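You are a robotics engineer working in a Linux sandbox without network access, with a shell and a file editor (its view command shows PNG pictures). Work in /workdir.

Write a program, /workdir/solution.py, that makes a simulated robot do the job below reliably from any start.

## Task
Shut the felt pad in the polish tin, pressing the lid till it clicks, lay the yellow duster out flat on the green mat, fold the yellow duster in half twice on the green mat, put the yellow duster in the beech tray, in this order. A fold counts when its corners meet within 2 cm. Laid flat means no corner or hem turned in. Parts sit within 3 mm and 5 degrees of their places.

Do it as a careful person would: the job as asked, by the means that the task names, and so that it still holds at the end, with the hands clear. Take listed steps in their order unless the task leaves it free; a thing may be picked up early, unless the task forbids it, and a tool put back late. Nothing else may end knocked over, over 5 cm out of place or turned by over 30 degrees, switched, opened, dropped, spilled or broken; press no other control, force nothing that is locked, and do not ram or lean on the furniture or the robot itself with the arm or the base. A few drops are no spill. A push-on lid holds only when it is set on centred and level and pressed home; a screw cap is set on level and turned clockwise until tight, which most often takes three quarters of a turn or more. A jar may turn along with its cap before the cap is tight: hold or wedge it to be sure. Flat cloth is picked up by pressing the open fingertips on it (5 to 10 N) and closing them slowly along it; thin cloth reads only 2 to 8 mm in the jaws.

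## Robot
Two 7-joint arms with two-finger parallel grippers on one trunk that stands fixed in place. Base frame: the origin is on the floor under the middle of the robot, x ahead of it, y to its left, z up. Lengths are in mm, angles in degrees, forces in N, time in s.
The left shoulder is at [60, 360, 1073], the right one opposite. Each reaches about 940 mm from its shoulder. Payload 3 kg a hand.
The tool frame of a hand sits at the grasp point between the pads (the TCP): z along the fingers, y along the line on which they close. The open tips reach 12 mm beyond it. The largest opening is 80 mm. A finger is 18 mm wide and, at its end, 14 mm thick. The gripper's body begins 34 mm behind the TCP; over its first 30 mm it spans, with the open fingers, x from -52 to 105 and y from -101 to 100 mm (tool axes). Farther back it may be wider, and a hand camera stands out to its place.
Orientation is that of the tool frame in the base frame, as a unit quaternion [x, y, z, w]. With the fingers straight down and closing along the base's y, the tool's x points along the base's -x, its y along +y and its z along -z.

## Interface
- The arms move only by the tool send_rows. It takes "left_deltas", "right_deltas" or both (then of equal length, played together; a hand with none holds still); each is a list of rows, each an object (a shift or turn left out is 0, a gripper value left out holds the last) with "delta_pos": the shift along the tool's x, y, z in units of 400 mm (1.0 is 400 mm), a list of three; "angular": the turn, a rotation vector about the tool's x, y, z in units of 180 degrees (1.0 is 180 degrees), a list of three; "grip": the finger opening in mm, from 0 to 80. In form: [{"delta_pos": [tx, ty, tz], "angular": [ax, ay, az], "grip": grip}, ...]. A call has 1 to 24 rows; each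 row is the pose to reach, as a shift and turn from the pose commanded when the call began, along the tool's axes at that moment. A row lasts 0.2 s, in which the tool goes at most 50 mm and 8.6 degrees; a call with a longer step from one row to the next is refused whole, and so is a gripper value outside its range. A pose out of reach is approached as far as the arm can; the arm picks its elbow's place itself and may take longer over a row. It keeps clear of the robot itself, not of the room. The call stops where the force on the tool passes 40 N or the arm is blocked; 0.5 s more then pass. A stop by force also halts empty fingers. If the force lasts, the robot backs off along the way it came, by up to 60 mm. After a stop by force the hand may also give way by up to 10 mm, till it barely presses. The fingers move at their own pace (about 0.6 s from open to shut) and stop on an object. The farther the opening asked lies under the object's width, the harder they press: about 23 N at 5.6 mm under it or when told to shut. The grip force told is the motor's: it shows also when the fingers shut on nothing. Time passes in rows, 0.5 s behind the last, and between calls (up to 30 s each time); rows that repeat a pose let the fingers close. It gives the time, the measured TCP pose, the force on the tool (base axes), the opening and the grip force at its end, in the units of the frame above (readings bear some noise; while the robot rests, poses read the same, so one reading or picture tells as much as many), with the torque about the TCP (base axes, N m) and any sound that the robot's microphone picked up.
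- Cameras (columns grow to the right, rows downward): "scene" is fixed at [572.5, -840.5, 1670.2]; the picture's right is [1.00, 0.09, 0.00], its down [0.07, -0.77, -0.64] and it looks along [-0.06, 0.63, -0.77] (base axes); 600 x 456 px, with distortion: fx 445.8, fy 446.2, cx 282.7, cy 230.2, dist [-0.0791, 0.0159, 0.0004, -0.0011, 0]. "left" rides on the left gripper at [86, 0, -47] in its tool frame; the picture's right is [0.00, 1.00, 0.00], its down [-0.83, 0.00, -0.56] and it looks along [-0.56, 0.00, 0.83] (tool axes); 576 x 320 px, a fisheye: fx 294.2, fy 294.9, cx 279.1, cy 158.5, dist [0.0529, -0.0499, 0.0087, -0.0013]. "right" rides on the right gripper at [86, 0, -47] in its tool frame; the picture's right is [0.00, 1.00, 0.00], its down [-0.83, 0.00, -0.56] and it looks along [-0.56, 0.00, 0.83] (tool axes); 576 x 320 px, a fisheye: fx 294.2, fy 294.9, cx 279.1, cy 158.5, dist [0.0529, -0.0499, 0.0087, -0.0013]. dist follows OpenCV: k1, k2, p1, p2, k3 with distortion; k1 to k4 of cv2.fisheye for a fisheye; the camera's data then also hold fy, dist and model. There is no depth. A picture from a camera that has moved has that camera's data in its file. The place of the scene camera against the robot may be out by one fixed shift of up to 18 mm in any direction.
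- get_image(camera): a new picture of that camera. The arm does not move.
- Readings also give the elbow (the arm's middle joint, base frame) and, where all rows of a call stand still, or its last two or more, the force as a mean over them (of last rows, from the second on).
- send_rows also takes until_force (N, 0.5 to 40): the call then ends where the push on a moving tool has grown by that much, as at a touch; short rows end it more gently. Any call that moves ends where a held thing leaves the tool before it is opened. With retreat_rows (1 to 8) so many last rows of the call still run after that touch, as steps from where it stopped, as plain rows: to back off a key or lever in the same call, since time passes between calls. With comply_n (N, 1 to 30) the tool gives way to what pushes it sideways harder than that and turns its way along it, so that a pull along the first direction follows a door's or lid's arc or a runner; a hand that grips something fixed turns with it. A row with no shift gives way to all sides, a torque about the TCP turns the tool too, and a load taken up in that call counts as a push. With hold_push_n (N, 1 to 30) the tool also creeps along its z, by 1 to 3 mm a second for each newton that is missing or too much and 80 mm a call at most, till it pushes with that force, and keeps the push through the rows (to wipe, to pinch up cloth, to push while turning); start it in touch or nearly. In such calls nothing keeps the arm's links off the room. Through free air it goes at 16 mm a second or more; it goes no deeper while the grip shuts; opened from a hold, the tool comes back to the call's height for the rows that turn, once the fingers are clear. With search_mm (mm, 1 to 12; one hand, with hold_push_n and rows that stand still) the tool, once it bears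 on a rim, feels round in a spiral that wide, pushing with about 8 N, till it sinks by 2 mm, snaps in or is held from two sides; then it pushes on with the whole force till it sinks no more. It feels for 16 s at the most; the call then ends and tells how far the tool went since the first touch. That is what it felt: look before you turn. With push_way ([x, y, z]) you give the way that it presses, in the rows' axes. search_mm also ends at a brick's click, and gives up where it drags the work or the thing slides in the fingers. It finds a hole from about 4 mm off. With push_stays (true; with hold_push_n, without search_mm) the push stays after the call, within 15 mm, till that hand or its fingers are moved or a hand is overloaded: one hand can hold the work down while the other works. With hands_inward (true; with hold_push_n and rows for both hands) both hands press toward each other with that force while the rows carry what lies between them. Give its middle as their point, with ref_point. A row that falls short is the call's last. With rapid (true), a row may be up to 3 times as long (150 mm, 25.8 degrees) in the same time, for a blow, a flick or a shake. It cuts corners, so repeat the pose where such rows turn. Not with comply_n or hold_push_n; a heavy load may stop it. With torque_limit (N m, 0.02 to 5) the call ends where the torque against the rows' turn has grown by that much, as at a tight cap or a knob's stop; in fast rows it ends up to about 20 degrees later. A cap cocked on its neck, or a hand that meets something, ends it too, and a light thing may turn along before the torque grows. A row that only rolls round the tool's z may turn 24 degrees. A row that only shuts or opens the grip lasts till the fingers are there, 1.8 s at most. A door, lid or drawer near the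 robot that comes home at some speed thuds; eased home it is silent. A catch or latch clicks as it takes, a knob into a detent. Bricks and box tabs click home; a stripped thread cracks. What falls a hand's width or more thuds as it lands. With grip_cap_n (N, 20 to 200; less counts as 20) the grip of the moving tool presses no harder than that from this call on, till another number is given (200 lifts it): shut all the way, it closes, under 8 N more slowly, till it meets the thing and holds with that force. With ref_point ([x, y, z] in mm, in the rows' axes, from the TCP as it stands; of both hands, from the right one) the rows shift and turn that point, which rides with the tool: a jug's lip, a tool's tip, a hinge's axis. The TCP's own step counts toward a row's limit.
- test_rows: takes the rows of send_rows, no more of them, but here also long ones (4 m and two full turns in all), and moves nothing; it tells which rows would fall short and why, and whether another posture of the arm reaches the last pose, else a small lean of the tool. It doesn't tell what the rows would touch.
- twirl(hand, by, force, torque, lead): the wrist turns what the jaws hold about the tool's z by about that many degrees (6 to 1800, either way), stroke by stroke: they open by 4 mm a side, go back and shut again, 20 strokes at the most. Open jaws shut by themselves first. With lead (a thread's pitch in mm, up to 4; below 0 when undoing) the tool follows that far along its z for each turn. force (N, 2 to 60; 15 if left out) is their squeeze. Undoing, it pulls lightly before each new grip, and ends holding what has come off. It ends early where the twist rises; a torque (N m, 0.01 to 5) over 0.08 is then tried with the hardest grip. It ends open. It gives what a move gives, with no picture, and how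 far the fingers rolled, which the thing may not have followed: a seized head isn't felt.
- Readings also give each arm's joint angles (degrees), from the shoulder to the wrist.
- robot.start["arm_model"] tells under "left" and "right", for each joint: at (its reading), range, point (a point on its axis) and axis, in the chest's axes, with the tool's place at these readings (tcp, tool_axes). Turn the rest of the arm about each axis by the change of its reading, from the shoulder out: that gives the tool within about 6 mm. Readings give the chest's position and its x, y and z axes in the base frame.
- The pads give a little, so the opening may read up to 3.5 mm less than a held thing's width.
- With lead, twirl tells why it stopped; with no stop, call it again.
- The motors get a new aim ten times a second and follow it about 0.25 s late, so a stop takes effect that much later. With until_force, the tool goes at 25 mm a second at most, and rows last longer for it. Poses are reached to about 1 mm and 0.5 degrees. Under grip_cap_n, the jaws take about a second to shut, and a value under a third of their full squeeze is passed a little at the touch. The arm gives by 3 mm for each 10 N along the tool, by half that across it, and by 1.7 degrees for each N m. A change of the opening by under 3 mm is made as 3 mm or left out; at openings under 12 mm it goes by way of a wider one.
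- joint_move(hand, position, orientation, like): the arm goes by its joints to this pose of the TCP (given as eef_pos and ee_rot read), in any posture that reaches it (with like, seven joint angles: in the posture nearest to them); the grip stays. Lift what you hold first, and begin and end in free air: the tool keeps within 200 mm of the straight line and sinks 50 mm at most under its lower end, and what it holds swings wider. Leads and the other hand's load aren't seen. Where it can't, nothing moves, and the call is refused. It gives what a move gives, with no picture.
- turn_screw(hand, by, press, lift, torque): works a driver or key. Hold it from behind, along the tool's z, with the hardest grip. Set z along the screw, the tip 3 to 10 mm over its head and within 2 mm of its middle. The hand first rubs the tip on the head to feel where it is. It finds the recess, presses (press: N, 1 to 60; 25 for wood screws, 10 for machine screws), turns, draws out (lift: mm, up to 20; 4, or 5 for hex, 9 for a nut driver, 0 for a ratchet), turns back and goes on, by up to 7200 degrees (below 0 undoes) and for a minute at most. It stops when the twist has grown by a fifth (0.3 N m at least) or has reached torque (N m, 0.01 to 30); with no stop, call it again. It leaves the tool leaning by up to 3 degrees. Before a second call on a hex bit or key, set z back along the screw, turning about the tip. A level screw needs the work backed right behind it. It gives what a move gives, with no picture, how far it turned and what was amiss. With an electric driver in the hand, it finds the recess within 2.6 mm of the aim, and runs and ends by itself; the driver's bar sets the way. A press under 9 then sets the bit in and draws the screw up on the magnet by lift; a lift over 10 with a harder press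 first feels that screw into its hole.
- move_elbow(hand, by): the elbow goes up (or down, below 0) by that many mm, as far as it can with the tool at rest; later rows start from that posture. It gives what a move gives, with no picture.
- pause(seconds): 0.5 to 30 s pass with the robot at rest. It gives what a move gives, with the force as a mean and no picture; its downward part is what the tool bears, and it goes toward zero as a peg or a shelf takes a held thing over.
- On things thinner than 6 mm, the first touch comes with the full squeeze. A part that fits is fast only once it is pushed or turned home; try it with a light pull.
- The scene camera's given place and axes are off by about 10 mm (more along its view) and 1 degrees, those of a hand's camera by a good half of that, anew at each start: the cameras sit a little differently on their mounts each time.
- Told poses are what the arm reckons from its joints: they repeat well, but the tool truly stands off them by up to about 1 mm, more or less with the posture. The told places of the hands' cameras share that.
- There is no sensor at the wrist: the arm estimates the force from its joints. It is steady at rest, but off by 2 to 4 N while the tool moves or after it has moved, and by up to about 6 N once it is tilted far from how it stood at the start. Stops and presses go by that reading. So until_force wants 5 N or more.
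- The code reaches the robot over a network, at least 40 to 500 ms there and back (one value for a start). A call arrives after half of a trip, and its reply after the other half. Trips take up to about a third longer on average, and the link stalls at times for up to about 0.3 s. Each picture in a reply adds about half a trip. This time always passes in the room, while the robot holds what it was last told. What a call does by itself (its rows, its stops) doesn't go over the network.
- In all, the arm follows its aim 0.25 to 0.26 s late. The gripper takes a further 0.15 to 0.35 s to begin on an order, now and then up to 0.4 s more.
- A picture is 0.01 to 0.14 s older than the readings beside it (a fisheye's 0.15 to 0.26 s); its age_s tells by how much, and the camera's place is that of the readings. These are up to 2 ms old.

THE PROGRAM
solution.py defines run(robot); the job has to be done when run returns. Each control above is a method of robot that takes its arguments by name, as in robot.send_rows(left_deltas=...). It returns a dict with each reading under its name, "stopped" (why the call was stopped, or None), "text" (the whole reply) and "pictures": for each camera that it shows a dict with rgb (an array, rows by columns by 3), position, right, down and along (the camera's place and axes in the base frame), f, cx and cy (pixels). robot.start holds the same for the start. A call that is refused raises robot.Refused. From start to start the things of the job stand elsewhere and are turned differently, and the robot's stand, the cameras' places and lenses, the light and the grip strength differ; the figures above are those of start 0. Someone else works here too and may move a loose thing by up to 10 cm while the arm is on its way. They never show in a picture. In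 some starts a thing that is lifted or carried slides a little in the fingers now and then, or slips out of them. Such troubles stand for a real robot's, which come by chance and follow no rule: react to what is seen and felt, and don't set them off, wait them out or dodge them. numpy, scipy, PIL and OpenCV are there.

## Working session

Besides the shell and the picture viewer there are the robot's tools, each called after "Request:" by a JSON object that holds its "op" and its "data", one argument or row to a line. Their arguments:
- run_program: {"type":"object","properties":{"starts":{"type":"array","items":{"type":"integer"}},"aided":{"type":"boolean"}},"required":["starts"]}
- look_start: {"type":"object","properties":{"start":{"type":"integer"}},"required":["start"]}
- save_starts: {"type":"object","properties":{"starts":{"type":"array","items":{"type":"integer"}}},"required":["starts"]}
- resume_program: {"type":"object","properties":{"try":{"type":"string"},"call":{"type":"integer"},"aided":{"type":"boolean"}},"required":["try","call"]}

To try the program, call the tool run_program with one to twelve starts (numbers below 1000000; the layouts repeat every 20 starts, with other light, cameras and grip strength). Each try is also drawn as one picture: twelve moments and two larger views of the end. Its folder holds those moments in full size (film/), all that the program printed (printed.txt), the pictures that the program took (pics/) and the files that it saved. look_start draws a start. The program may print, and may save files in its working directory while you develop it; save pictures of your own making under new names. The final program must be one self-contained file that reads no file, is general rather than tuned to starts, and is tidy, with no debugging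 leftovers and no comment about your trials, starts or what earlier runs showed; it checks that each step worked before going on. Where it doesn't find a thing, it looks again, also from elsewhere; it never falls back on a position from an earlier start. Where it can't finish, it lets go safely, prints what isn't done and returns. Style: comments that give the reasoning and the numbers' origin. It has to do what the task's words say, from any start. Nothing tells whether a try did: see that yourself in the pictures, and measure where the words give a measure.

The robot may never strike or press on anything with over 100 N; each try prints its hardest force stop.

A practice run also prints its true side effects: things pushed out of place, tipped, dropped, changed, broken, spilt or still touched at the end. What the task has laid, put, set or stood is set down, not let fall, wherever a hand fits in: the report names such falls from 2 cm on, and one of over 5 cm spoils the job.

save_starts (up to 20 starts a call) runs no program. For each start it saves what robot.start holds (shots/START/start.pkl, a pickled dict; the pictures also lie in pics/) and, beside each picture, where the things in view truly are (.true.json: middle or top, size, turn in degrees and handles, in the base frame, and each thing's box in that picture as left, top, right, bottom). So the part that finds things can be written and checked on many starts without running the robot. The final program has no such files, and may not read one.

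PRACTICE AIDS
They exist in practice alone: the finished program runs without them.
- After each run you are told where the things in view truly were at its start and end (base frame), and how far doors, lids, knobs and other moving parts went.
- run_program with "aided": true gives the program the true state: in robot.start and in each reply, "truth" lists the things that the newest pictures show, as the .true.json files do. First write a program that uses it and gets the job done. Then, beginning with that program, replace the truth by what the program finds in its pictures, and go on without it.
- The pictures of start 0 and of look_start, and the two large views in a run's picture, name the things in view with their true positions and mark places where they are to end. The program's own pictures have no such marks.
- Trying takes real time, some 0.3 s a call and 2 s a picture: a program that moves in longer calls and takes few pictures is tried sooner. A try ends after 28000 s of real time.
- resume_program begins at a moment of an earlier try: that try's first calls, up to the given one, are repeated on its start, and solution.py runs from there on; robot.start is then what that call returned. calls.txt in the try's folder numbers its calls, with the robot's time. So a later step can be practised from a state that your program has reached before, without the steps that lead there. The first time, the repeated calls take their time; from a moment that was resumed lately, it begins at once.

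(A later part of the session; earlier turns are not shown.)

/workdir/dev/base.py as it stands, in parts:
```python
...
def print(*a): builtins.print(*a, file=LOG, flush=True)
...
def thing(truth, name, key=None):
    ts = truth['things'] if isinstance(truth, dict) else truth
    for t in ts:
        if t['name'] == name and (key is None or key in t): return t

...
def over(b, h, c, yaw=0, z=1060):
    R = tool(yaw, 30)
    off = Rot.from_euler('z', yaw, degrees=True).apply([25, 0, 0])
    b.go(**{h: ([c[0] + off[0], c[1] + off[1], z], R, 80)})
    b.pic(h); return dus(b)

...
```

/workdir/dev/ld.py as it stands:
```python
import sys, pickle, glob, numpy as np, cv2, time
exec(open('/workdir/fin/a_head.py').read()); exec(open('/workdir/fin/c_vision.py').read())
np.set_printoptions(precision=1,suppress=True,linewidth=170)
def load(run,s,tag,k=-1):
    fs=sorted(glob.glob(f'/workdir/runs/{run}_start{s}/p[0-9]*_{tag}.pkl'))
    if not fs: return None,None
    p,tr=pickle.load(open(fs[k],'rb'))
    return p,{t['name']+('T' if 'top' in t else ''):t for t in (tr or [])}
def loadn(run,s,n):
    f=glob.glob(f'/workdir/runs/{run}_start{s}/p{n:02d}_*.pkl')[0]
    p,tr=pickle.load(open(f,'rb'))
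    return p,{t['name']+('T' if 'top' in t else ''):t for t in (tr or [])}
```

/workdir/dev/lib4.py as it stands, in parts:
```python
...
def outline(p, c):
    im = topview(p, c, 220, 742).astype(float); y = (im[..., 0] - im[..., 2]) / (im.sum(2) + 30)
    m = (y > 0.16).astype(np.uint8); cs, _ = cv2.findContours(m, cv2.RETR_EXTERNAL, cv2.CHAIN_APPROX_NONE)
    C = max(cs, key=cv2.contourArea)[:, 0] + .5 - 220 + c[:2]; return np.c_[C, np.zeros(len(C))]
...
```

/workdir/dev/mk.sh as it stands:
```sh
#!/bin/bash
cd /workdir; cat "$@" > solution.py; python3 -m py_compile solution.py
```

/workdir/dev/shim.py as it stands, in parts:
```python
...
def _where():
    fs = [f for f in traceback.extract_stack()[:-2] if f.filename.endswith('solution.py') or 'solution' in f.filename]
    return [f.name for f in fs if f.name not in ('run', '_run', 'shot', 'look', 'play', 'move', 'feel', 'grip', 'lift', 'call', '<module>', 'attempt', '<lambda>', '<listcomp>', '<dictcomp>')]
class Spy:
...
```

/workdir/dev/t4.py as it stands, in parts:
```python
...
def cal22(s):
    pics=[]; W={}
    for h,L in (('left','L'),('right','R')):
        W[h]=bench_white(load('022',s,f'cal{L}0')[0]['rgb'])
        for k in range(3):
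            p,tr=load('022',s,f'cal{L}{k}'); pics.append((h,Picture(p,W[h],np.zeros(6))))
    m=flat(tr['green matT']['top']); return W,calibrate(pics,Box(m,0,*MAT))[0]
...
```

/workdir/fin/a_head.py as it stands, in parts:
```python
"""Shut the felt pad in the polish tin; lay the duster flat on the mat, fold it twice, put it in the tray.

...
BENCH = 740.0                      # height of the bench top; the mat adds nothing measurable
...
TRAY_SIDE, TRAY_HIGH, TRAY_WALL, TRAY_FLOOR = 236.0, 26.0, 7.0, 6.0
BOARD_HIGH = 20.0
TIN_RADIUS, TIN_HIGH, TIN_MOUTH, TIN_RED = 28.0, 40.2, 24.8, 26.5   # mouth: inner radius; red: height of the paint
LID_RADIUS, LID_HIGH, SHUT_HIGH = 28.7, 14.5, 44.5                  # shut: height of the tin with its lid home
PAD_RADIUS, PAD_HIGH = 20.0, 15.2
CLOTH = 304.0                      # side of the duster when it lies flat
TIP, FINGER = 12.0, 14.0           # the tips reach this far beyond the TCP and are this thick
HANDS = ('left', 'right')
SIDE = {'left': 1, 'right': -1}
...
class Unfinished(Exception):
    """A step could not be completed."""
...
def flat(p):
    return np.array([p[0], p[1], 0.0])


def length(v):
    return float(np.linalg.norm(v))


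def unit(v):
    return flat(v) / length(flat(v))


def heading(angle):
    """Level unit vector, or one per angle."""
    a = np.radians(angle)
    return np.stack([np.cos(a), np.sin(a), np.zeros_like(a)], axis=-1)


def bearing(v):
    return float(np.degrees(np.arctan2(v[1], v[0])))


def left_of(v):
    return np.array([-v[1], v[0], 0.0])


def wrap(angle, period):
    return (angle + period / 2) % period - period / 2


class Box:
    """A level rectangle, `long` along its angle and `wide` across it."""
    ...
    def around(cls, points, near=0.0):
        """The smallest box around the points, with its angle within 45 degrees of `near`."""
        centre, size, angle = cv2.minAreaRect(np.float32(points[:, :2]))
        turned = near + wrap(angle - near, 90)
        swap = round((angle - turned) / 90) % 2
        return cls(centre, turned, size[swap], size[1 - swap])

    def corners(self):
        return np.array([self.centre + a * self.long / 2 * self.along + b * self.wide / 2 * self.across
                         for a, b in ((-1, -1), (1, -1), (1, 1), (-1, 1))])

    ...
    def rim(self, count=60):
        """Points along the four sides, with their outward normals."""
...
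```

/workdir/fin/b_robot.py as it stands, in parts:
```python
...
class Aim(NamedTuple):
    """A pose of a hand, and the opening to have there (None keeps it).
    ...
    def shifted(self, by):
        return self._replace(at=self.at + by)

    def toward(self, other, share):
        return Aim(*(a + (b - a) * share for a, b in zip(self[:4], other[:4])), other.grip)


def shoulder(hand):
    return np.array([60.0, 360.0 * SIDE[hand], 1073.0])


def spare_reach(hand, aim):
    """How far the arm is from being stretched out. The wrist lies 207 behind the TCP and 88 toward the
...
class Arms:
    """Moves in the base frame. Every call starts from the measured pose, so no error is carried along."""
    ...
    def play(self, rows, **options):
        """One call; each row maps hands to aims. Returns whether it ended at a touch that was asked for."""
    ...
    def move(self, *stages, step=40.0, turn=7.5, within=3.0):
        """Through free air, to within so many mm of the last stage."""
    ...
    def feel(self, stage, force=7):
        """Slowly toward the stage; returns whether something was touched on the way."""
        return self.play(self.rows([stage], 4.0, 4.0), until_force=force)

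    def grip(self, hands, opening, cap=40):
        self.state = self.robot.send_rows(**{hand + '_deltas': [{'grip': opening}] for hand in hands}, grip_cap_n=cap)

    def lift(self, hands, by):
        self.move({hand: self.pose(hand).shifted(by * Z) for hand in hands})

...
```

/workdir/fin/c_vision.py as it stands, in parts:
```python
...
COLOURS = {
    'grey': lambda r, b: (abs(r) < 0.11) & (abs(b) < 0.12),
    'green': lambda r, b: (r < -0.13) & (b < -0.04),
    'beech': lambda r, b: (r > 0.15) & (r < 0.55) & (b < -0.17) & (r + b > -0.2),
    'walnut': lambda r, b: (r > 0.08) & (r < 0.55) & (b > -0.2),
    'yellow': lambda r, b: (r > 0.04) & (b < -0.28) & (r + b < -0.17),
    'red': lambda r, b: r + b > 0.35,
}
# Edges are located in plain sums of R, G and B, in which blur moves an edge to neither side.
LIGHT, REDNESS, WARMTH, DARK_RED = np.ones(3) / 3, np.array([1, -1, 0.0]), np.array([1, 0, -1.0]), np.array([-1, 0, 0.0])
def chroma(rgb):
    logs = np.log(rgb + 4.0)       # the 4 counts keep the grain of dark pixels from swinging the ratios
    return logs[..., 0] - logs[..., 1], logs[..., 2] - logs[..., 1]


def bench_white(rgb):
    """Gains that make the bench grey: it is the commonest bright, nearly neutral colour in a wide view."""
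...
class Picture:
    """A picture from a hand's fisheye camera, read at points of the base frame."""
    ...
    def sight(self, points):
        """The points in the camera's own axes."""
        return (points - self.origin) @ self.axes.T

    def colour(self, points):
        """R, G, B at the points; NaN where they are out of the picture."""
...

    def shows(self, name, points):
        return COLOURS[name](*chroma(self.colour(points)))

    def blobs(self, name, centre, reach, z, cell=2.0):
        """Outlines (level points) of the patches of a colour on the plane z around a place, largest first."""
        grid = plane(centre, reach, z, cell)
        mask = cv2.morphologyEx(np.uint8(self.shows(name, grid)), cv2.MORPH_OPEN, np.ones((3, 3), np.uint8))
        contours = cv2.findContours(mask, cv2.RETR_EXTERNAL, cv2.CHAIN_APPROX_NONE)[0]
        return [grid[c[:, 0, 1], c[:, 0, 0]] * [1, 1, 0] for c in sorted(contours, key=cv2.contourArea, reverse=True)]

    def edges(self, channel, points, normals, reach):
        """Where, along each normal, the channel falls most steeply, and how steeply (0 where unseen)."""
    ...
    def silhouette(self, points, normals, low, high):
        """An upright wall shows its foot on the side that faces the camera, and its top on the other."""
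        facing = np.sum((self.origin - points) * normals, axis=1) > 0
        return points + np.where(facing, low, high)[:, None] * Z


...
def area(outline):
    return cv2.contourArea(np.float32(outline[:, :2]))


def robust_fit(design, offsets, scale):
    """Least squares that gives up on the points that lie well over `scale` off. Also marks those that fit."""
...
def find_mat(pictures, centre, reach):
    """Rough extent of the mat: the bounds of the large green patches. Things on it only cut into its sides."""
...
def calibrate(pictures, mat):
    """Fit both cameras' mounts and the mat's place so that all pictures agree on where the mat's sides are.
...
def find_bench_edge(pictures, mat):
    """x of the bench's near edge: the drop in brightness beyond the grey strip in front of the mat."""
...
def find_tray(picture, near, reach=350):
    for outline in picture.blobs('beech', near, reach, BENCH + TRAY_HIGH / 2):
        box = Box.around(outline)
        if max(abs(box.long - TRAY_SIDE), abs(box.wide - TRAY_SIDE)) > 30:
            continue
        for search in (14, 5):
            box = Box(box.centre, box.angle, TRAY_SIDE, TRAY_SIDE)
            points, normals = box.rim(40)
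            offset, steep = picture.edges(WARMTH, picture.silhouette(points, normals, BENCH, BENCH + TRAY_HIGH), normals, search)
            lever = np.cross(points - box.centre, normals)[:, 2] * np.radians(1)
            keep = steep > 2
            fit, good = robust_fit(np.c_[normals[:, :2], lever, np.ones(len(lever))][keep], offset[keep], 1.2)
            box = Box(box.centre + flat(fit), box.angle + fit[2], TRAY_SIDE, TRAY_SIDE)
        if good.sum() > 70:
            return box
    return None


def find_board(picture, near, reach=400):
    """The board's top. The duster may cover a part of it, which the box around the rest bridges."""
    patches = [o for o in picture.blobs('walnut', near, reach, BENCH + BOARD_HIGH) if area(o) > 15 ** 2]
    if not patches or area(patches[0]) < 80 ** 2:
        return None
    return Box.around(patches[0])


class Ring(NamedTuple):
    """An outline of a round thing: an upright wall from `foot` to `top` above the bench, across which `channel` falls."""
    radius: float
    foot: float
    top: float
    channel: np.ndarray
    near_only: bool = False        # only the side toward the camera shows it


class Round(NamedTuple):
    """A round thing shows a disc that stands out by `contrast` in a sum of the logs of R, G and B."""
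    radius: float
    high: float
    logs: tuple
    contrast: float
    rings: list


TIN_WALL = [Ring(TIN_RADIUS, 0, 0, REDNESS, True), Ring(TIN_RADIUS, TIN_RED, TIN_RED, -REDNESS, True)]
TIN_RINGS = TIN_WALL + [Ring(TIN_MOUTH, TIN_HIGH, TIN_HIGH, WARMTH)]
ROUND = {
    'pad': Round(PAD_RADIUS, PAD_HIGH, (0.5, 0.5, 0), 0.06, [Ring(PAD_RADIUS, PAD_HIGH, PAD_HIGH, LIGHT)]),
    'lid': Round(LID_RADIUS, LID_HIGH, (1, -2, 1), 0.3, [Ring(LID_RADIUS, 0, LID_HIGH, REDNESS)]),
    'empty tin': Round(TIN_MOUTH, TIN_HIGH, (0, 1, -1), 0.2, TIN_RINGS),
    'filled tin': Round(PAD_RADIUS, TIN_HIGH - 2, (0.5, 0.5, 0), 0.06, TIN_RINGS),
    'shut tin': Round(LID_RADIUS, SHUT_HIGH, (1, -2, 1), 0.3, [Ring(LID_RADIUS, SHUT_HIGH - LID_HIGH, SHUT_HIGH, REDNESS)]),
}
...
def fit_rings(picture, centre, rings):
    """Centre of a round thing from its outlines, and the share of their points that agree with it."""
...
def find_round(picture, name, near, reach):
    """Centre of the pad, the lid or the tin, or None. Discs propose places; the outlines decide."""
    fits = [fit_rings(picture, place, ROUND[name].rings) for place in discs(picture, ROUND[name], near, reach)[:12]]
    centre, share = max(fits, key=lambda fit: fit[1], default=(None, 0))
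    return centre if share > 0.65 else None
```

View /workdir/viz/a.png

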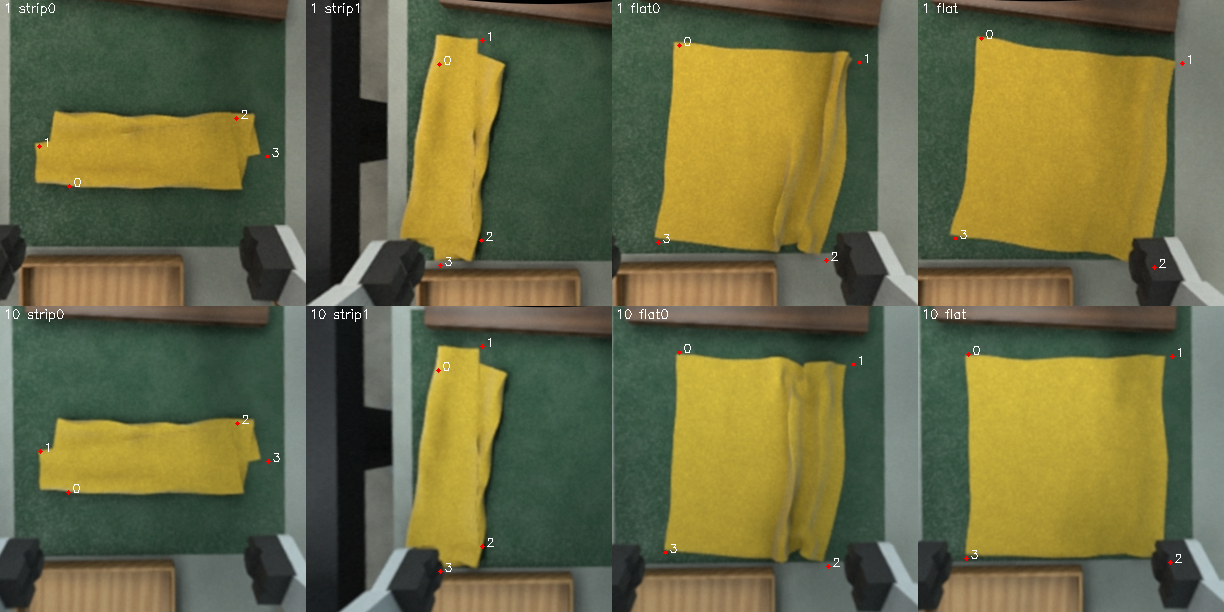

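```bash
cd /workdir && python - <<'E'
s=open('fin/c_vision.py').read()
a=s.index('def find_board('); b=s.index('class Ring(')
s=s[:a]+'''def find_board(picture, near, reach=400):
    """The board's top, placed by its long side toward the mat, since the duster hides much of the other."""
    patches = [o for o in picture.blobs('walnut', near, reach, BENCH + BOARD_HIGH) if area(o) > 90 ** 2]
    boxes = [box for box in map(Box.around, patches) if abs(box.long - BOARD[0]) < 40]
    if not boxes:
        return None
    box = Box(boxes[0].centre + (BOARD[1] - boxes[0].wide) / 2 * boxes[0].across, boxes[0].angle, *BOARD)
    for search in (25, 6):
        points, normals = (part[:60] for part in box.rim(60))
        offset, _ = picture.edges(REDNESS, picture.silhouette(points, normals, BENCH, BENCH + BOARD_HIGH), normals, search)
        fit, good = robust_fit(np.c_[np.ones(60), (points - box.centre) @ box.along * np.radians(1)], offset, 1.5)
        box = Box(box.centre - fit[0] * box.across, box.angle - fit[1], *BOARD)
    return box if good.sum() > 25 else None


def find_duster(picture, near, high):
    """Outline of the duster, taken to lie so high above the bench, or None."""
    patches = picture.blobs('yellow', near, 400, BENCH + high, 1.5)
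    return patches[0] if patches and area(patches[0]) > 110 ** 2 else None


def corners_of(outline):
    """The points that lie farthest along the box's diagonals: near right, far right, far left, near left."""
    box = Box.around(outline)
    return np.array([outline[np.argmax(outline @ (a * box.along + b * box.across))]
                     for a, b in ((-1, -1), (1, -1), (1, 1), (-1, 1))])


'''+s[b:]
s=s.replace("""    def shows(self, name, points):""","""    def in_plain_view(self, points):
        \"\"\"Whether all points are in the picture and above the open fingers, which begin 17 degrees under its axis.\"\"\"
        q = self.sight(points)
        behind_finger = (q[:, 1] > 0.29 * q[:, 2]) & (abs(q[:, 0]) > 0.25 * q[:, 2])
        return not (behind_finger.any() or np.isnan(self.colour(points)).any())

    def shows(self, name, points):""")
open('fin/c_vision.py','w').write(s)
s=open('fin/a_head.py').read()
s=s.replace("BOARD_HIGH = 20.0","BOARD, BOARD_HIGH = (360.0, 170.0), 20.0")
open('fin/a_head.py','w').write(s)
E
cat > dev/t5.py <<'E'
exec(open('dev/ld.py').read())
C5=pickle.load(open('/tmp/cal25.pkl','rb')); C2=pickle.load(open('/tmp/cal22.pkl','rb'))
def tb(p,tr,w,m):
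    if p is None or 'polished walnut board' not in tr: return '-'
    t=tr['polished walnut board']; B=find_board(Picture(p,w,m),flat(t['centre'])+[30,-40,0])
    return 'NONE' if B is None else f"{(B.centre-flat(t['centre']))[:2].round()} {wrap(B.angle-t['yaw']-90,180):.1f}"
def tt(p,tr,w,m):
    if p is None or 'beech trayT' not in tr: return '-'
    t=tr['beech trayT']; B=find_tray(Picture(p,w,m),flat(t['top'])+[30,-40,0])
    return 'NONE' if B is None else f"{(B.centre-flat(t['top']))[:2].round()} {wrap(B.angle-t['yaw'],90):.1f}"
for s,(W,M) in C5.items(): print(s,'board',tb(*loadn('025',s,1),W['left'],M['left']),'tray',tt(*loadn('025',s,2),W['right'],M['right']))
for s,(W,M) in C2.items(): print(s,'board',*[tb(*load('022',s,t),W['left'],M['left']) for t in('calL1','onboard','board')],'tray',*[tt(*load('022',s,t),W['right'],M['right']) for t in('calR1','wall','final','end')])
ims=[]
for s in (15,4):
    W,M=C5[s]; p,tr=loadn('025',s,1); P=Picture(p,W['left'],M['left']); r,b=chroma(P.rgb); im=np.zeros((320,576,3),np.uint8)
    for n,c in (('grey',(90,90,90)),('green',(0,140,0)),('beech',(0,140,255)),('walnut',(160,0,160)),('yellow',(0,255,255)),('red',(0,0,255))): im[COLOURS[n](r,b)]=c
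    ims.append(np.hstack([p['rgb'][:,:,::-1],im]))
cv2.imwrite('viz/a.png',np.vstack(ims))
E
python dev/t5.py
```

```text
4 board [-9.  4.] -0.5 tray [-0. -1.] 0.4
1 board NONE tray [-1.  0.] -0.3
9 board [-17.   2.] -0.4 tray [-0. -0.] -0.3
15 board [1. 1.] -0.0 tray [1. 0.] -0.4
17 board [-1.  1.] -0.1 tray [-1.  2.] -0.3
19 board NONE tray [1. 0.] 0.2
13 board [-2. -5.] 2.2 tray [-1. -1.] -0.1
10 board [-1. -0.] -0.1 tray NONE
1 board NONE NONE [-11.   1.] -0.1 tray [1. 2.] -0.4 NONE [-0. -0.] 0.6 [0. 0.] 0.3
10 board [-3.  1.] 0.1 [-6.  1.] 0.1 - tray [-1. -0.] -0.1 [39.  1.] 0.1 [-2.  0.] 0.1 [-1. -0.] -0.3
15 board [-12.   1.] -0.1 [-12.   0.] 0.2 [1. 1.] -0.0 tray [-1. -1.] -0.4 NONE [ 0. -1.] -0.2 [-1. -1.] 0.2
6 board [-3.  3.] -0.3 [-1.  2.] -0.4 - tray [-1.  2.] 0.2 NONE [-2.  1.] 0.3 [-0.  1.] -0.5
2 board NONE NONE [-13.   3.] -0.0 tray [-1. -0.] -0.2 NONE [-2. -1.] 0.2 [-1. -0.] 0.1
16 board NONE NONE - tray [-1. -1.] -0.3 NONE [-1.  0.] -0.2 [-2. -1.] -0.1
19 board NONE NONE - tray [3. 2.] 0.4 NONE [ 3. -2.] 0.4 [ 4. -2.] 0.6
12 board [-12.   3.] 0.2 [-2.  1.] -0.0 - tray [1. 1.] -0.2 NONE [-0.  1.] -0.1 [-0.  1.] -0.3
13 board - - - tray [-2.  0.] -0.1 NONE [-1. -2.] 0.2 [-1. -1.] 0.2
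4 board NONE [ -5. -17.] 13.3 [-5.  3.] -0.4 tray [-4. -1.] 0.4 NONE - -
9 board [-15.   1.] -0.5 [-5.  1.] -0.4 - tray [-0. -1.] -0.3 [-1.  0.] -0.6 - -
17 board [-46. -53.] -27.3 [-39. -57.] -24.9 [-0.  2.] -0.3 tray NONE NONE - -
```

View /workdir/viz/a.png

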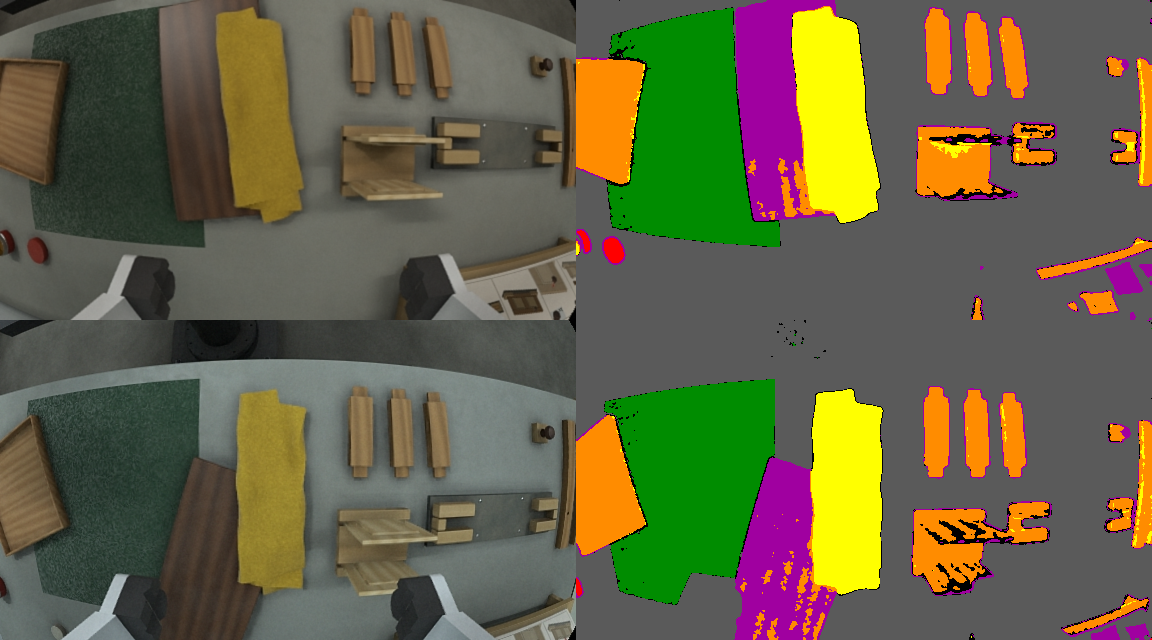

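```bash
cd /workdir && python - <<'E'
s=open('fin/c_vision.py').read()
a=s.index('def find_board('); b=s.index('def find_duster(')
s=s[:a]+'''def find_board(picture, near, reach=350):
    """The board's top, placed by its long side toward the mat, since the duster hides much of the other."""
    for outline in picture.blobs('wood', near, reach, BENCH + BOARD_HIGH):
        hull = cv2.approxPolyDP(cv2.convexHull(np.float32(outline[:, :2]), clockwise=False), 5, True)[:, 0]
        start, end = max(zip(hull, np.roll(hull, -1, axis=0)), key=lambda side: side[1][0] - side[0][0])
        if abs(length(end - start) - BOARD[0]) < 45 and picture.in_plain_view(outline + (BENCH + BOARD_HIGH) * Z):
            return Box(flat(start + end) / 2 + BOARD[1] / 2 * left_of(unit(end - start)), bearing(end - start), *BOARD)
    return None


'''+s[b:]
s=s.replace("""    'beech': lambda r, b: (r > 0.15) & (r < 0.55) & (b < -0.17) & (r + b > -0.2),
    'walnut': lambda r, b: (r > 0.08) & (r < 0.55) & (b > -0.2),
""","""    'wood': lambda r, b: (r > 0.1) & (r < 0.55) & (r + b > -0.2),
""").replace("""    'red': lambda r, b: r + b > 0.35,
""","").replace("picture.blobs('beech', near","picture.blobs('wood', near")
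open('fin/c_vision.py','w').write(s)
E
sed -i '/^ims=/,$d' dev/t5.py; python dev/t5.py
cat > fin/d_job.py <<'E'
# ---------------------------------------------------------------- planning

class Grasp(NamedTuple):
    """How a round thing is taken: height of the TCP above the bench, jaw opening before, grip force."""
    high: float
    opening: float
    force: float


# The pad is held by its upper edge so that it hangs into the tin while the tips stay above the rim.
# The lid is held with the tips 4 mm above its skirt's edge.
GRASPS = {'pad': Grasp(22.5, 56, 20), 'lid': Grasp(16, 74, 40), 'tin': Grasp(34, 74, 40)}
CARRY = BENCH + 78                 # a held pad passes 15 mm over the tin's rim, and has not far to fall


def plan_grasp(place, grasp, lean, others, tray, yaw_now):
    """The reachable aim at a round thing that keeps fingers and palm clearest of its neighbours, or None."""
    fingers = [(x, side * (grasp.opening / 2 + y), TIP) for x in (-9, 9) for y in (0, FINGER) for side in (-1, 1)]
    palm = [(x, y, -34) for x in (-52, 0, 52, 105) for y in (-100, -50, 0, 50, 100)]
    choices = []
    for yaw in bearing(place - shoulder('right')) + np.arange(20, 201, 10):      # within the last joint's range
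        aim = Aim(place + (BENCH + grasp.high) * Z, yaw, pitch=lean)
        if spare_reach('right', aim) > 12:
            room = min(min([max(tray.gap(p), p[2] - BENCH - TRAY_HIGH)] +
                           [max(length(flat(p) - other) - LID_RADIUS, p[2] - BENCH - high) for other, high in others])
                       for p in aim.at + aim.turn().apply(fingers + palm))
            choices.append((abs(yaw - yaw_now) / 100 - min(room, 8), aim))
    return min(choices, key=lambda choice: choice[0], default=(None, None))[1]


def plan_tray_route(tray, limit, tin):
    """The shortest way to slide the tray wholly to the right of y = limit without meeting the tin, or None."""
    if tray.corners()[:, 1].max() < limit + 3:
        return []
    routes = []
    for angle in (tray.angle, tray.angle / 2, 0):
        for forward in range(-30, 201, 10):
            aside = Box(tray.centre + forward * X, angle, TRAY_SIDE, TRAY_SIDE)
            end = Box(aside.centre + (limit - aside.corners()[:, 1].max()) * Y, angle, TRAY_SIDE, TRAY_SIDE)
            for route in ([end], [aside, end]):
                gap = min(a.toward(b, share).gap(tin) - LID_RADIUS
                          for a, b in zip([tray] + route, route) for share in np.linspace(0.1, 1, 10))
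                cost = length(end.centre - tray.centre) + abs(forward) + abs(angle - tray.angle) + 30 * len(route)
                if gap > 8:
                    routes.append((cost + 20 * max(0, 20 - gap), route))
    return min(routes, key=lambda route: route[0], default=(None, None))[1]


def is_flat(outline):
    """A hem turned in by 15 mm, or a corner by 20 mm, shortens a side or a diagonal beyond these bounds."""
    corners = corners_of(outline)
    sides = np.linalg.norm(corners - np.roll(corners, 1, axis=0), axis=1)
    diagonals = np.linalg.norm(corners[:2] - corners[2:], axis=1)
    return sides.min() > CLOTH - 13 and diagonals.mean() > CLOTH * 2 ** 0.5 - 10 and area(outline) > 0.95 * CLOTH ** 2


def upright(hand, at, turned=0.0, grip=None):
    """Fingers straight down and closing along x, with the camera on the outer side, away from the other hand."""
    return Aim(at, turned - 90 * SIDE[hand], grip=grip)


def other(hand):
    return HANDS[hand == 'left']


# ---------------------------------------------------------------- the job

ON_CLOTH = BENCH + TIP + 3         # TCP height at which upright fingertips just meet the cloth


class Job:
    def __init__(self, robot):
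        self.arms = Arms(robot)
        self.white, self.mount = {}, dict.fromkeys(HANDS, np.zeros(6))
        self.mat = self.edge = self.tray = self.lane = self.duster = None
        self.places = {}           # where the pad, the lid and the tin were last seen
        self.held = None           # the aim at which the round thing now in the right hand was taken
        self.tray_way_home, self.tin_home = [], None

    # ------------------------------------------------------------ looking

    def look(self, hand):
        shot = self.arms.shot(hand)
        if hand not in self.white:
            self.white[hand] = bench_white(shot['rgb'])
        return Picture(shot, self.white[hand], self.mount[hand])

    def view(self, hand, aim):
        """A picture from the aim, or from as near to it as the arm gets."""
        while spare_reach(hand, aim) < 20:
            aim = aim.shifted(10 * unit(shoulder(hand) - aim.at))
        self.stand_aside(other(hand), aim.at)
        self.arms.move({hand: self.raised(hand, min(aim.at[2], BENCH + 140))}, {hand: aim}, within=10)
        return self.look(hand)

    def raised(self, hand, z):
        pose = self.arms.pose(hand)
        return pose.shifted(max(0, z - pose.at[2]) * Z)

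    def stand_aside(self, hand, place):
        """Keep a hand out of the way, and out of the picture, of the other one when that goes to the place."""
        if SIDE[hand] * (self.arms.pose(hand).at - place)[1] < 370:
            aside = Aim(np.array([480, place[1] + 400 * SIDE[hand], BENCH + 270]), -60 * SIDE[hand])
            self.arms.move({hand: self.raised(hand, BENCH + 140)}, {hand: aside}, within=20)

    def search(self, what, hand, aims, finder):
        """Look from one place after another until the finder has the thing."""
        for aim in aims:
            found = finder(self.view(hand, aim))
            if found is not None:
                return found
        raise Unfinished(f'{what} is nowhere to be seen')

    def overhead(self, place, yaw, pitch=20):
        """From 370 mm up and pitched by 20 degrees, a camera sees 195 mm to either side of the TCP past the fingers."""
        return [Aim(flat(place) + [dx, dy, BENCH + 370], yaw + turn, pitch=pitch, grip=80)
                for dx, dy, turn in ((0, 0, 0), (0, -70, 0), (0, 70, 0), (-70, 0, -np.sign(yaw) * 60), (70, 0, 0))]

    def survey(self):
        """Find the mat, calibrate both cameras on it, and find the bench's near edge."""
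        for shift in (0, 100 * Y, -100 * X - 100 * Y):
            self.arms.move({hand: Aim(np.array([560, 280 * SIDE[hand], BENCH + 390]) + shift, 0, pitch=30, grip=80)
                            for hand in HANDS}, within=20)
            pictures = [(hand, self.look(hand)) for hand in HANDS]
            mat = find_mat([picture for _, picture in pictures], 550 * X, 450)
            if mat is None:
                continue
            for hand in HANDS:
                for forward, high, yaw, pitch in ((0, 300, 80, 20), (170, 160, 0, 20), (-130, 160, 0, 20),
                                                  (-150, 150, -90, 10), (0, 370, -90, 20)):
                    aim = Aim(mat.centre + [forward, 0, BENCH + high], yaw * SIDE[hand], pitch=pitch)
                    pictures.append((hand, self.view(hand, aim)))
            mount, self.mat, miss = calibrate(pictures, mat)
            self.edge = find_bench_edge([picture for _, picture in pictures], self.mat)
            if miss < 0.6 and self.edge is not None:
                self.mount = mount
                return
        raise Unfinished('the mat and the edge of the bench could not be made out')

    def see_tray(self):
        near = self.tray.centre if self.tray else self.mat.centre + [-50, -280, 0]
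        self.tray = self.search('the tray', 'right', self.overhead(near, 0), lambda picture: find_tray(picture, near))
        return self.tray

    def see_board(self):
        near = self.mat.centre + [40, 240, 0]
        return self.search('the board', 'left', self.overhead(near, -90), lambda picture: find_board(picture, near))

    def see_duster(self, near, high=2.0):
        """The whole outline of the duster, seen by whichever hand gets above it."""
        for _ in range(4):
            # Near the trunk the arms are cramped, and the pictures are wide enough along x.
            spot = np.array([max(near[0], self.mat.centre[0] - 60), near[1], 0])
            hand = 'left' if spare_reach('left', self.overhead(spot, -90)[0]) > 25 else 'right'

            def finder(picture):
                outline = find_duster(picture, near, high)
                return None if outline is None else (outline, picture)
            outline, picture = self.search('the duster', hand, self.overhead(spot, -90 * SIDE[hand]), finder)
            near = Box.around(outline).centre
            if picture.in_plain_view(near + (outline - near) * 1.04 + (BENCH + high) * Z):
                break
        self.duster = near
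        return outline

    # ------------------------------------------------------------ the tin

    def seek(self, name):
        """Find a round thing anywhere on the right part of the bench."""
        aims = [Aim(self.mat.centre + [dx, dy, BENCH + 340], yaw, pitch=10)
                for dx, dy, yaw in ((110, -320, 0), (150, -330, 90), (150, -150, 45), (-30, -300, 0))]
        self.places[name.split()[-1]] = self.search(
            f'the {name}', 'right', aims, lambda picture: find_round(picture, name, self.mat.centre + [150, -300, 0], 340))

    def grasp_at(self, key, place, grasp, lean):
        others = [(spot, SHUT_HIGH if name == 'tin' else PAD_HIGH) for name, spot in self.places.items() if name != key]
        return plan_grasp(place, grasp, lean, others, self.tray, self.arms.pose('right').yaw)

    def travel(self, aim):
        """To a place among the small things, at a height that clears them all."""
        self.arms.move({'right': self.raised('right', CARRY)}, {'right': aim._replace(at=flat(aim.at) + CARRY * Z)}, step=30)

    def close_look(self, aim):
        """From 40 mm behind the place, it shows in the middle of the picture and clear of what the hand holds."""
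        self.travel(aim.shifted(40 * heading(aim.yaw)))
        return self.look('right')

    def approach(self, name, grasp, target=None):
        """The aim at a round thing, once a close look finds it where it was last seen. It may get moved meanwhile.

        Far things need the hand to lean outward, and what is taken with a lean is level only at that lean."""
        key = name.split()[-1]
        for _ in range(6):
            leans = [self.held.pitch] if self.held else (0, 10, 20, 30)
            plans = (self.grasp_at(key, self.places[key], grasp, lean) for lean in leans
                     if target is None or self.grasp_at(key, target, grasp, lean))
            aim = next(filter(None, plans), None)
            if aim is None:
                raise Unfinished(f'the {name} is out of reach')
            found = find_round(self.close_look(aim), name, self.places[key], 120)
            if found is None:
                self.seek(name)
                continue
            moved, self.places[key] = length(found - self.places[key]), found
            if moved < 6:
                return aim._replace(at=found + aim.at[2] * Z)
        raise Unfinished(f'the {name} does not stay in one place')

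    def take(self, name, target):
        """Take hold of a round thing, in a way that also reaches the target."""
        grasp = GRASPS[name.split()[-1]]
        self.arms.grip(['right'], grasp.opening)
        aim = self.approach(name, grasp, target)
        self.travel(aim)
        self.arms.move({'right': aim.shifted(32 * Z)}, within=0.8)
        if self.arms.feel({'right': aim}, 10):
            raise Unfinished(f'a finger landed on the {name}')
        self.arms.grip(['right'], 0, grasp.force)
        if abs(self.arms.opening('right') + 1.5 - 2 * ROUND[name].radius) > 5:      # the pads give a little
            raise Unfinished(f'the {name} is not in the jaws')
        self.held = aim

    def release(self):
        self.held = None
        self.arms.grip(['right'], min(80, self.arms.opening('right') + 16))
        self.arms.move({'right': self.raised('right', CARRY)})

    def set_down(self, aim):
        self.travel(aim)
        self.arms.move({'right': aim.shifted(20 * Z)})
        self.arms.feel({'right': aim.shifted(-2 * Z)})
        self.release()

    def free_right_hand(self):
        """What is still held goes back to where it was taken."""
        if self.held and self.arms.opening('right') > 20:
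            self.set_down(self.held)
        else:
            self.release()

    def persist(self, step, tidy, tries=4):
        """Try a step again after what went wrong has been tidied up."""
        for attempt in range(tries):
            try:
                return step()
            except Unfinished as trouble:
                if attempt == tries - 1:
                    raise
                print(f'Trying again: {trouble}.')
                tidy()

    def put_pad_in_tin(self):
        self.see_tray()
        for name in ('empty tin', 'pad', 'lid'):
            self.seek(name)
        self.persist(self.try_pad, self.free_right_hand)
        del self.places['pad']

    def try_pad(self):
        self.take('pad', self.places['tin'])
        aim = self.approach('empty tin', Grasp(TIN_HIGH + TIP, 40, 0))
        # The jaws are wider than the mouth: stop with the tips' lowest edge 2 mm over the rim, 11 mm above the wax.
        aim = aim.shifted((2 + TIP * (np.cos(np.radians(aim.pitch)) - 1) + 9 * np.sin(np.radians(aim.pitch))) * Z)
        self.travel(aim)
        self.arms.move({'right': aim.shifted(16 * Z)}, within=0.8)
        bumped = self.arms.feel({'right': aim}, 8)
        centre, share = fit_rings(self.look('right'), self.places['tin'], TIN_WALL)
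        if bumped and self.arms.pose('right').at[2] > aim.at[2] + 4 or share < 0.4 or length(centre - flat(aim.at)) > 4:
            raise Unfinished('the pad does not hang in the tin')
        self.release()
        if find_round(self.close_look(aim), 'filled tin', centre, 40) is None:
            raise Unfinished('the pad is not in the tin')

    def shut_tin(self):
        self.persist(self.try_lid, self.free_right_hand)
        del self.places['lid']

    def try_lid(self):
        self.take('lid', self.places['tin'])
        aim = self.approach('filled tin', GRASPS['lid']._replace(high=GRASPS['lid'].high + SHUT_HIGH - LID_HIGH))
        self.travel(aim)
        self.arms.move({'right': aim.shifted(17 * Z)}, within=0.5)           # the lid goes 11 mm over the neck
        if not self.arms.feel({'right': aim.shifted(-8 * Z)}, 6):
            raise Unfinished('the lid met no tin')
        heard = str(self.arms.state.get('heard'))
        pose = self.arms.pose('right')
        self.arms.play([{'right': pose}] * 10, hold_push_n=28, push_way=list(pose.turn().inv().apply(-Z)))
        heard += str(self.arms.state.get('heard'))
        if 'snap' not in heard and 'click' not in heard:
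            raise Unfinished('the lid did not click')
        self.arms.move({'right': self.arms.pose('right').shifted(7 * Z)}, within=20)     # takes off the push
        self.release()
        found = find_round(self.close_look(aim), 'shut tin', self.places['tin'], 40)
        if found is None:
            raise Unfinished('the lid is not on the tin')
        self.places['tin'] = found

    # ------------------------------------------------------------ making room

    def carry_tin(self, place):
        def step():
            self.take('shut tin', place)
            self.set_down(self.grasp_at('tin', place, GRASPS['tin'], self.held.pitch))
            self.places['tin'] = place
        self.persist(step, self.free_right_hand)

    def slide_tray(self, route):
        """By its left wall, without lifting it."""
        def on_wall(tray, high=23):
            return Aim(tray.centre + (TRAY_SIDE - TRAY_WALL) / 2 * tray.across + (BENCH + high) * Z, tray.angle)

        def step():
            tray = self.see_tray()
            self.arms.move({'right': on_wall(tray, 100)._replace(grip=26)}, {'right': on_wall(tray, 45)}, within=1.5)
            if self.arms.feel({'right': on_wall(tray)}, 10):
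                raise Unfinished('a finger landed on the tray')
            self.arms.grip(['right'], 0)
            if self.arms.opening('right') < 3:
                raise Unfinished("the tray's wall is not in the jaws")
            self.arms.move(*({'right': on_wall(stop)} for stop in route), step=20, turn=4)
            self.tray = route[-1]
            self.release()
            if length(self.see_tray().centre - route[-1].centre) > 12:
                raise Unfinished('the tray did not follow the hand')
        self.persist(step, self.release, 3)

    def make_room(self):
        """Board and tray overlap the mat. Choose a lane for the duster between them and clear its right side.

        The duster sweeps 175 mm to either side of the lane. Within these bounds of the lane it lies wholly
        on the mat, and the board need never be pushed by more than the 5 cm that are allowed."""
        board = self.see_board()
        self.lane = self.mat.centre + np.clip(board.corners()[:, 1].min() - self.mat.centre[1] - 175, -30, 15) * Y
        tray, tin = self.see_tray(), self.places['tin']
        swept = Box(self.lane, 0, 350, 330)
        spots = [tin] + [tin + far * heading(way) for far in range(20, 201, 20) for way in (-90, -45, 0)]
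        for spot in spots:
            clear = swept.gap(spot) > LID_RADIUS and (spot is tin or (
                tray.gap(spot) > 60 and self.grasp_at('tin', spot, GRASPS['tin'], 0) and spot[1] > self.mat.centre[1] - 460))
            route = plan_tray_route(tray, self.lane[1] - 180, spot) if clear else None
            if route is not None:
                break
        else:
            raise Unfinished('there is no room for the duster')
        if spot is not tin:
            self.tin_home = tin
            self.carry_tin(spot)
        if route:
            self.tray_way_home = route[-2::-1] + [tray]
            self.slide_tray(route)

    def put_back(self):
        if self.tray_way_home:
            route, self.tray_way_home = self.tray_way_home, []
            self.slide_tray(route)
        if self.tin_home is not None:
            place, self.tin_home = self.tin_home, None
            self.carry_tin(place)

    def push_board(self):
        """Nudge the board's nearer end out of the lane with shut fingers. It mostly turns, so its middle moves little."""
        board = self.see_board()
        need = self.lane[1] + 175 - board.corners()[:, 1].min()
        if need > 5:
            along = -np.sign(board.angle) * (140 if abs(board.angle) > 8 else 60)
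            spot = board.centre - BOARD[1] / 2 * board.across + along * board.along + (BENCH + TIP + 7) * Z
            start = upright('left', spot - 25 * board.across, board.angle, 0)
            # The finger is 9 mm from the TCP to its side; the corner moves a sixth more than the spot that is pushed.
            end = start._replace(at=spot + (0.85 * need - 9) * board.across)
            self.arms.move({'left': start.shifted(90 * Z)}, {'left': start})
            self.arms.move({'left': end}, step=10)
            self.arms.move({'left': end.shifted(-10 * board.across)}, {'left': end.shifted(100 * Z - 10 * board.across)})

    # ------------------------------------------------------------ handling cloth

    def land(self, aims):
        """Set the fingertips on the cloth, and wait until they press. With two hands, the left one goes first."""
        if len(aims) == 1:
            for hand, aim in aims.items():
                self.stand_aside(other(hand), aim.at)
        for hand, aim in aims.items():
            if self.arms.pose(hand).at[2] > aim.at[2] + 100:
                self.stand_aside(other(hand), aim.at - 200 * SIDE[other(hand)] * Y)
        self.arms.move({hand: aim.shifted(110 * Z) for hand, aim in aims.items()},
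                       {hand: aim.shifted(30 * Z) for hand, aim in aims.items()}, within=2)
        self.arms.move(aims, step=10, within=5)

    def press(self, hands, force, *stages, step=25.0, grips=(None,) * 3):
        """Press with that force: first on the spot, through the given openings, then along the level stages."""
        poses = {hand: self.arms.pose(hand) for hand in hands}
        rows = [{hand: pose._replace(grip=grip) for hand, pose in poses.items()} for grip in grips]
        level = [{hand: aim._replace(at=flat(aim.at) + poses[hand].at[2] * Z) for hand, aim in stage.items()} for stage in stages]
        if level:
            rows += self.arms.rows(level, step, 7.5)
        self.arms.play(rows[:24], hold_push_n=force)
        if len(rows) > 24:
            self.press(hands, force, stages[-1], step=step, grips=(None,))

    def slide(self, hand, start, *ends):
        """Two fingertips pressed on the cloth drag it along, and turn it, without creasing it."""
        self.land({hand: start})
        for end in ends:
            self.press([hand], 5, {hand: end})
        self.arms.lift([hand], 60)

    def pinch(self, aims):
        """Gather a ridge under each hand. Returns whether both hold cloth; if not, they leave it."""
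        self.land(aims)
        self.press(HANDS, 7, grips=(None, None, None, 0))
        self.arms.play([{hand: self.arms.pose(hand).shifted(2 * Z)._replace(grip=0) for hand in HANDS}] * 2)
        if min(map(self.arms.opening, HANDS)) > 1:
            return True
        self.press(HANDS, 6, grips=(None, aims['left'].grip, None))
        self.arms.lift(HANDS, 60)
        return False

    def hook(self, ys, deep, leans):
        """Take all layers where they hang over the bench's edge; a pinch from above gets the top one only.

        The fingers lean by 22 degrees toward the bench, as far as the arms go so near the trunk. The outer
        one dips under the overhang, comes up along the edge, and stays put while the inner one shuts on it."""
        def stage(x, z, opening=56, grip=None):
            aims = {}
            for hand, y in ys.items():
                aim = upright(hand, np.array([self.edge + x, y, BENCH + z]))._replace(roll=22 * SIDE[hand], pitch=-leans[hand])
                aims[hand] = aim.shifted(aim.turn().apply([0, SIDE[hand] * opening / 2, -TIP])) \
                    ._replace(grip=opening if grip is None else grip)
            return aims

        for hand, y in ys.items():
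            self.stand_aside(other(hand), y * Y) if len(ys) == 1 else None
            self.arms.move({hand: upright(hand, np.array([self.edge + 125, y + 30 * SIDE[hand], BENCH + 160]))}, within=10)
        self.arms.move(stage(45, 70))
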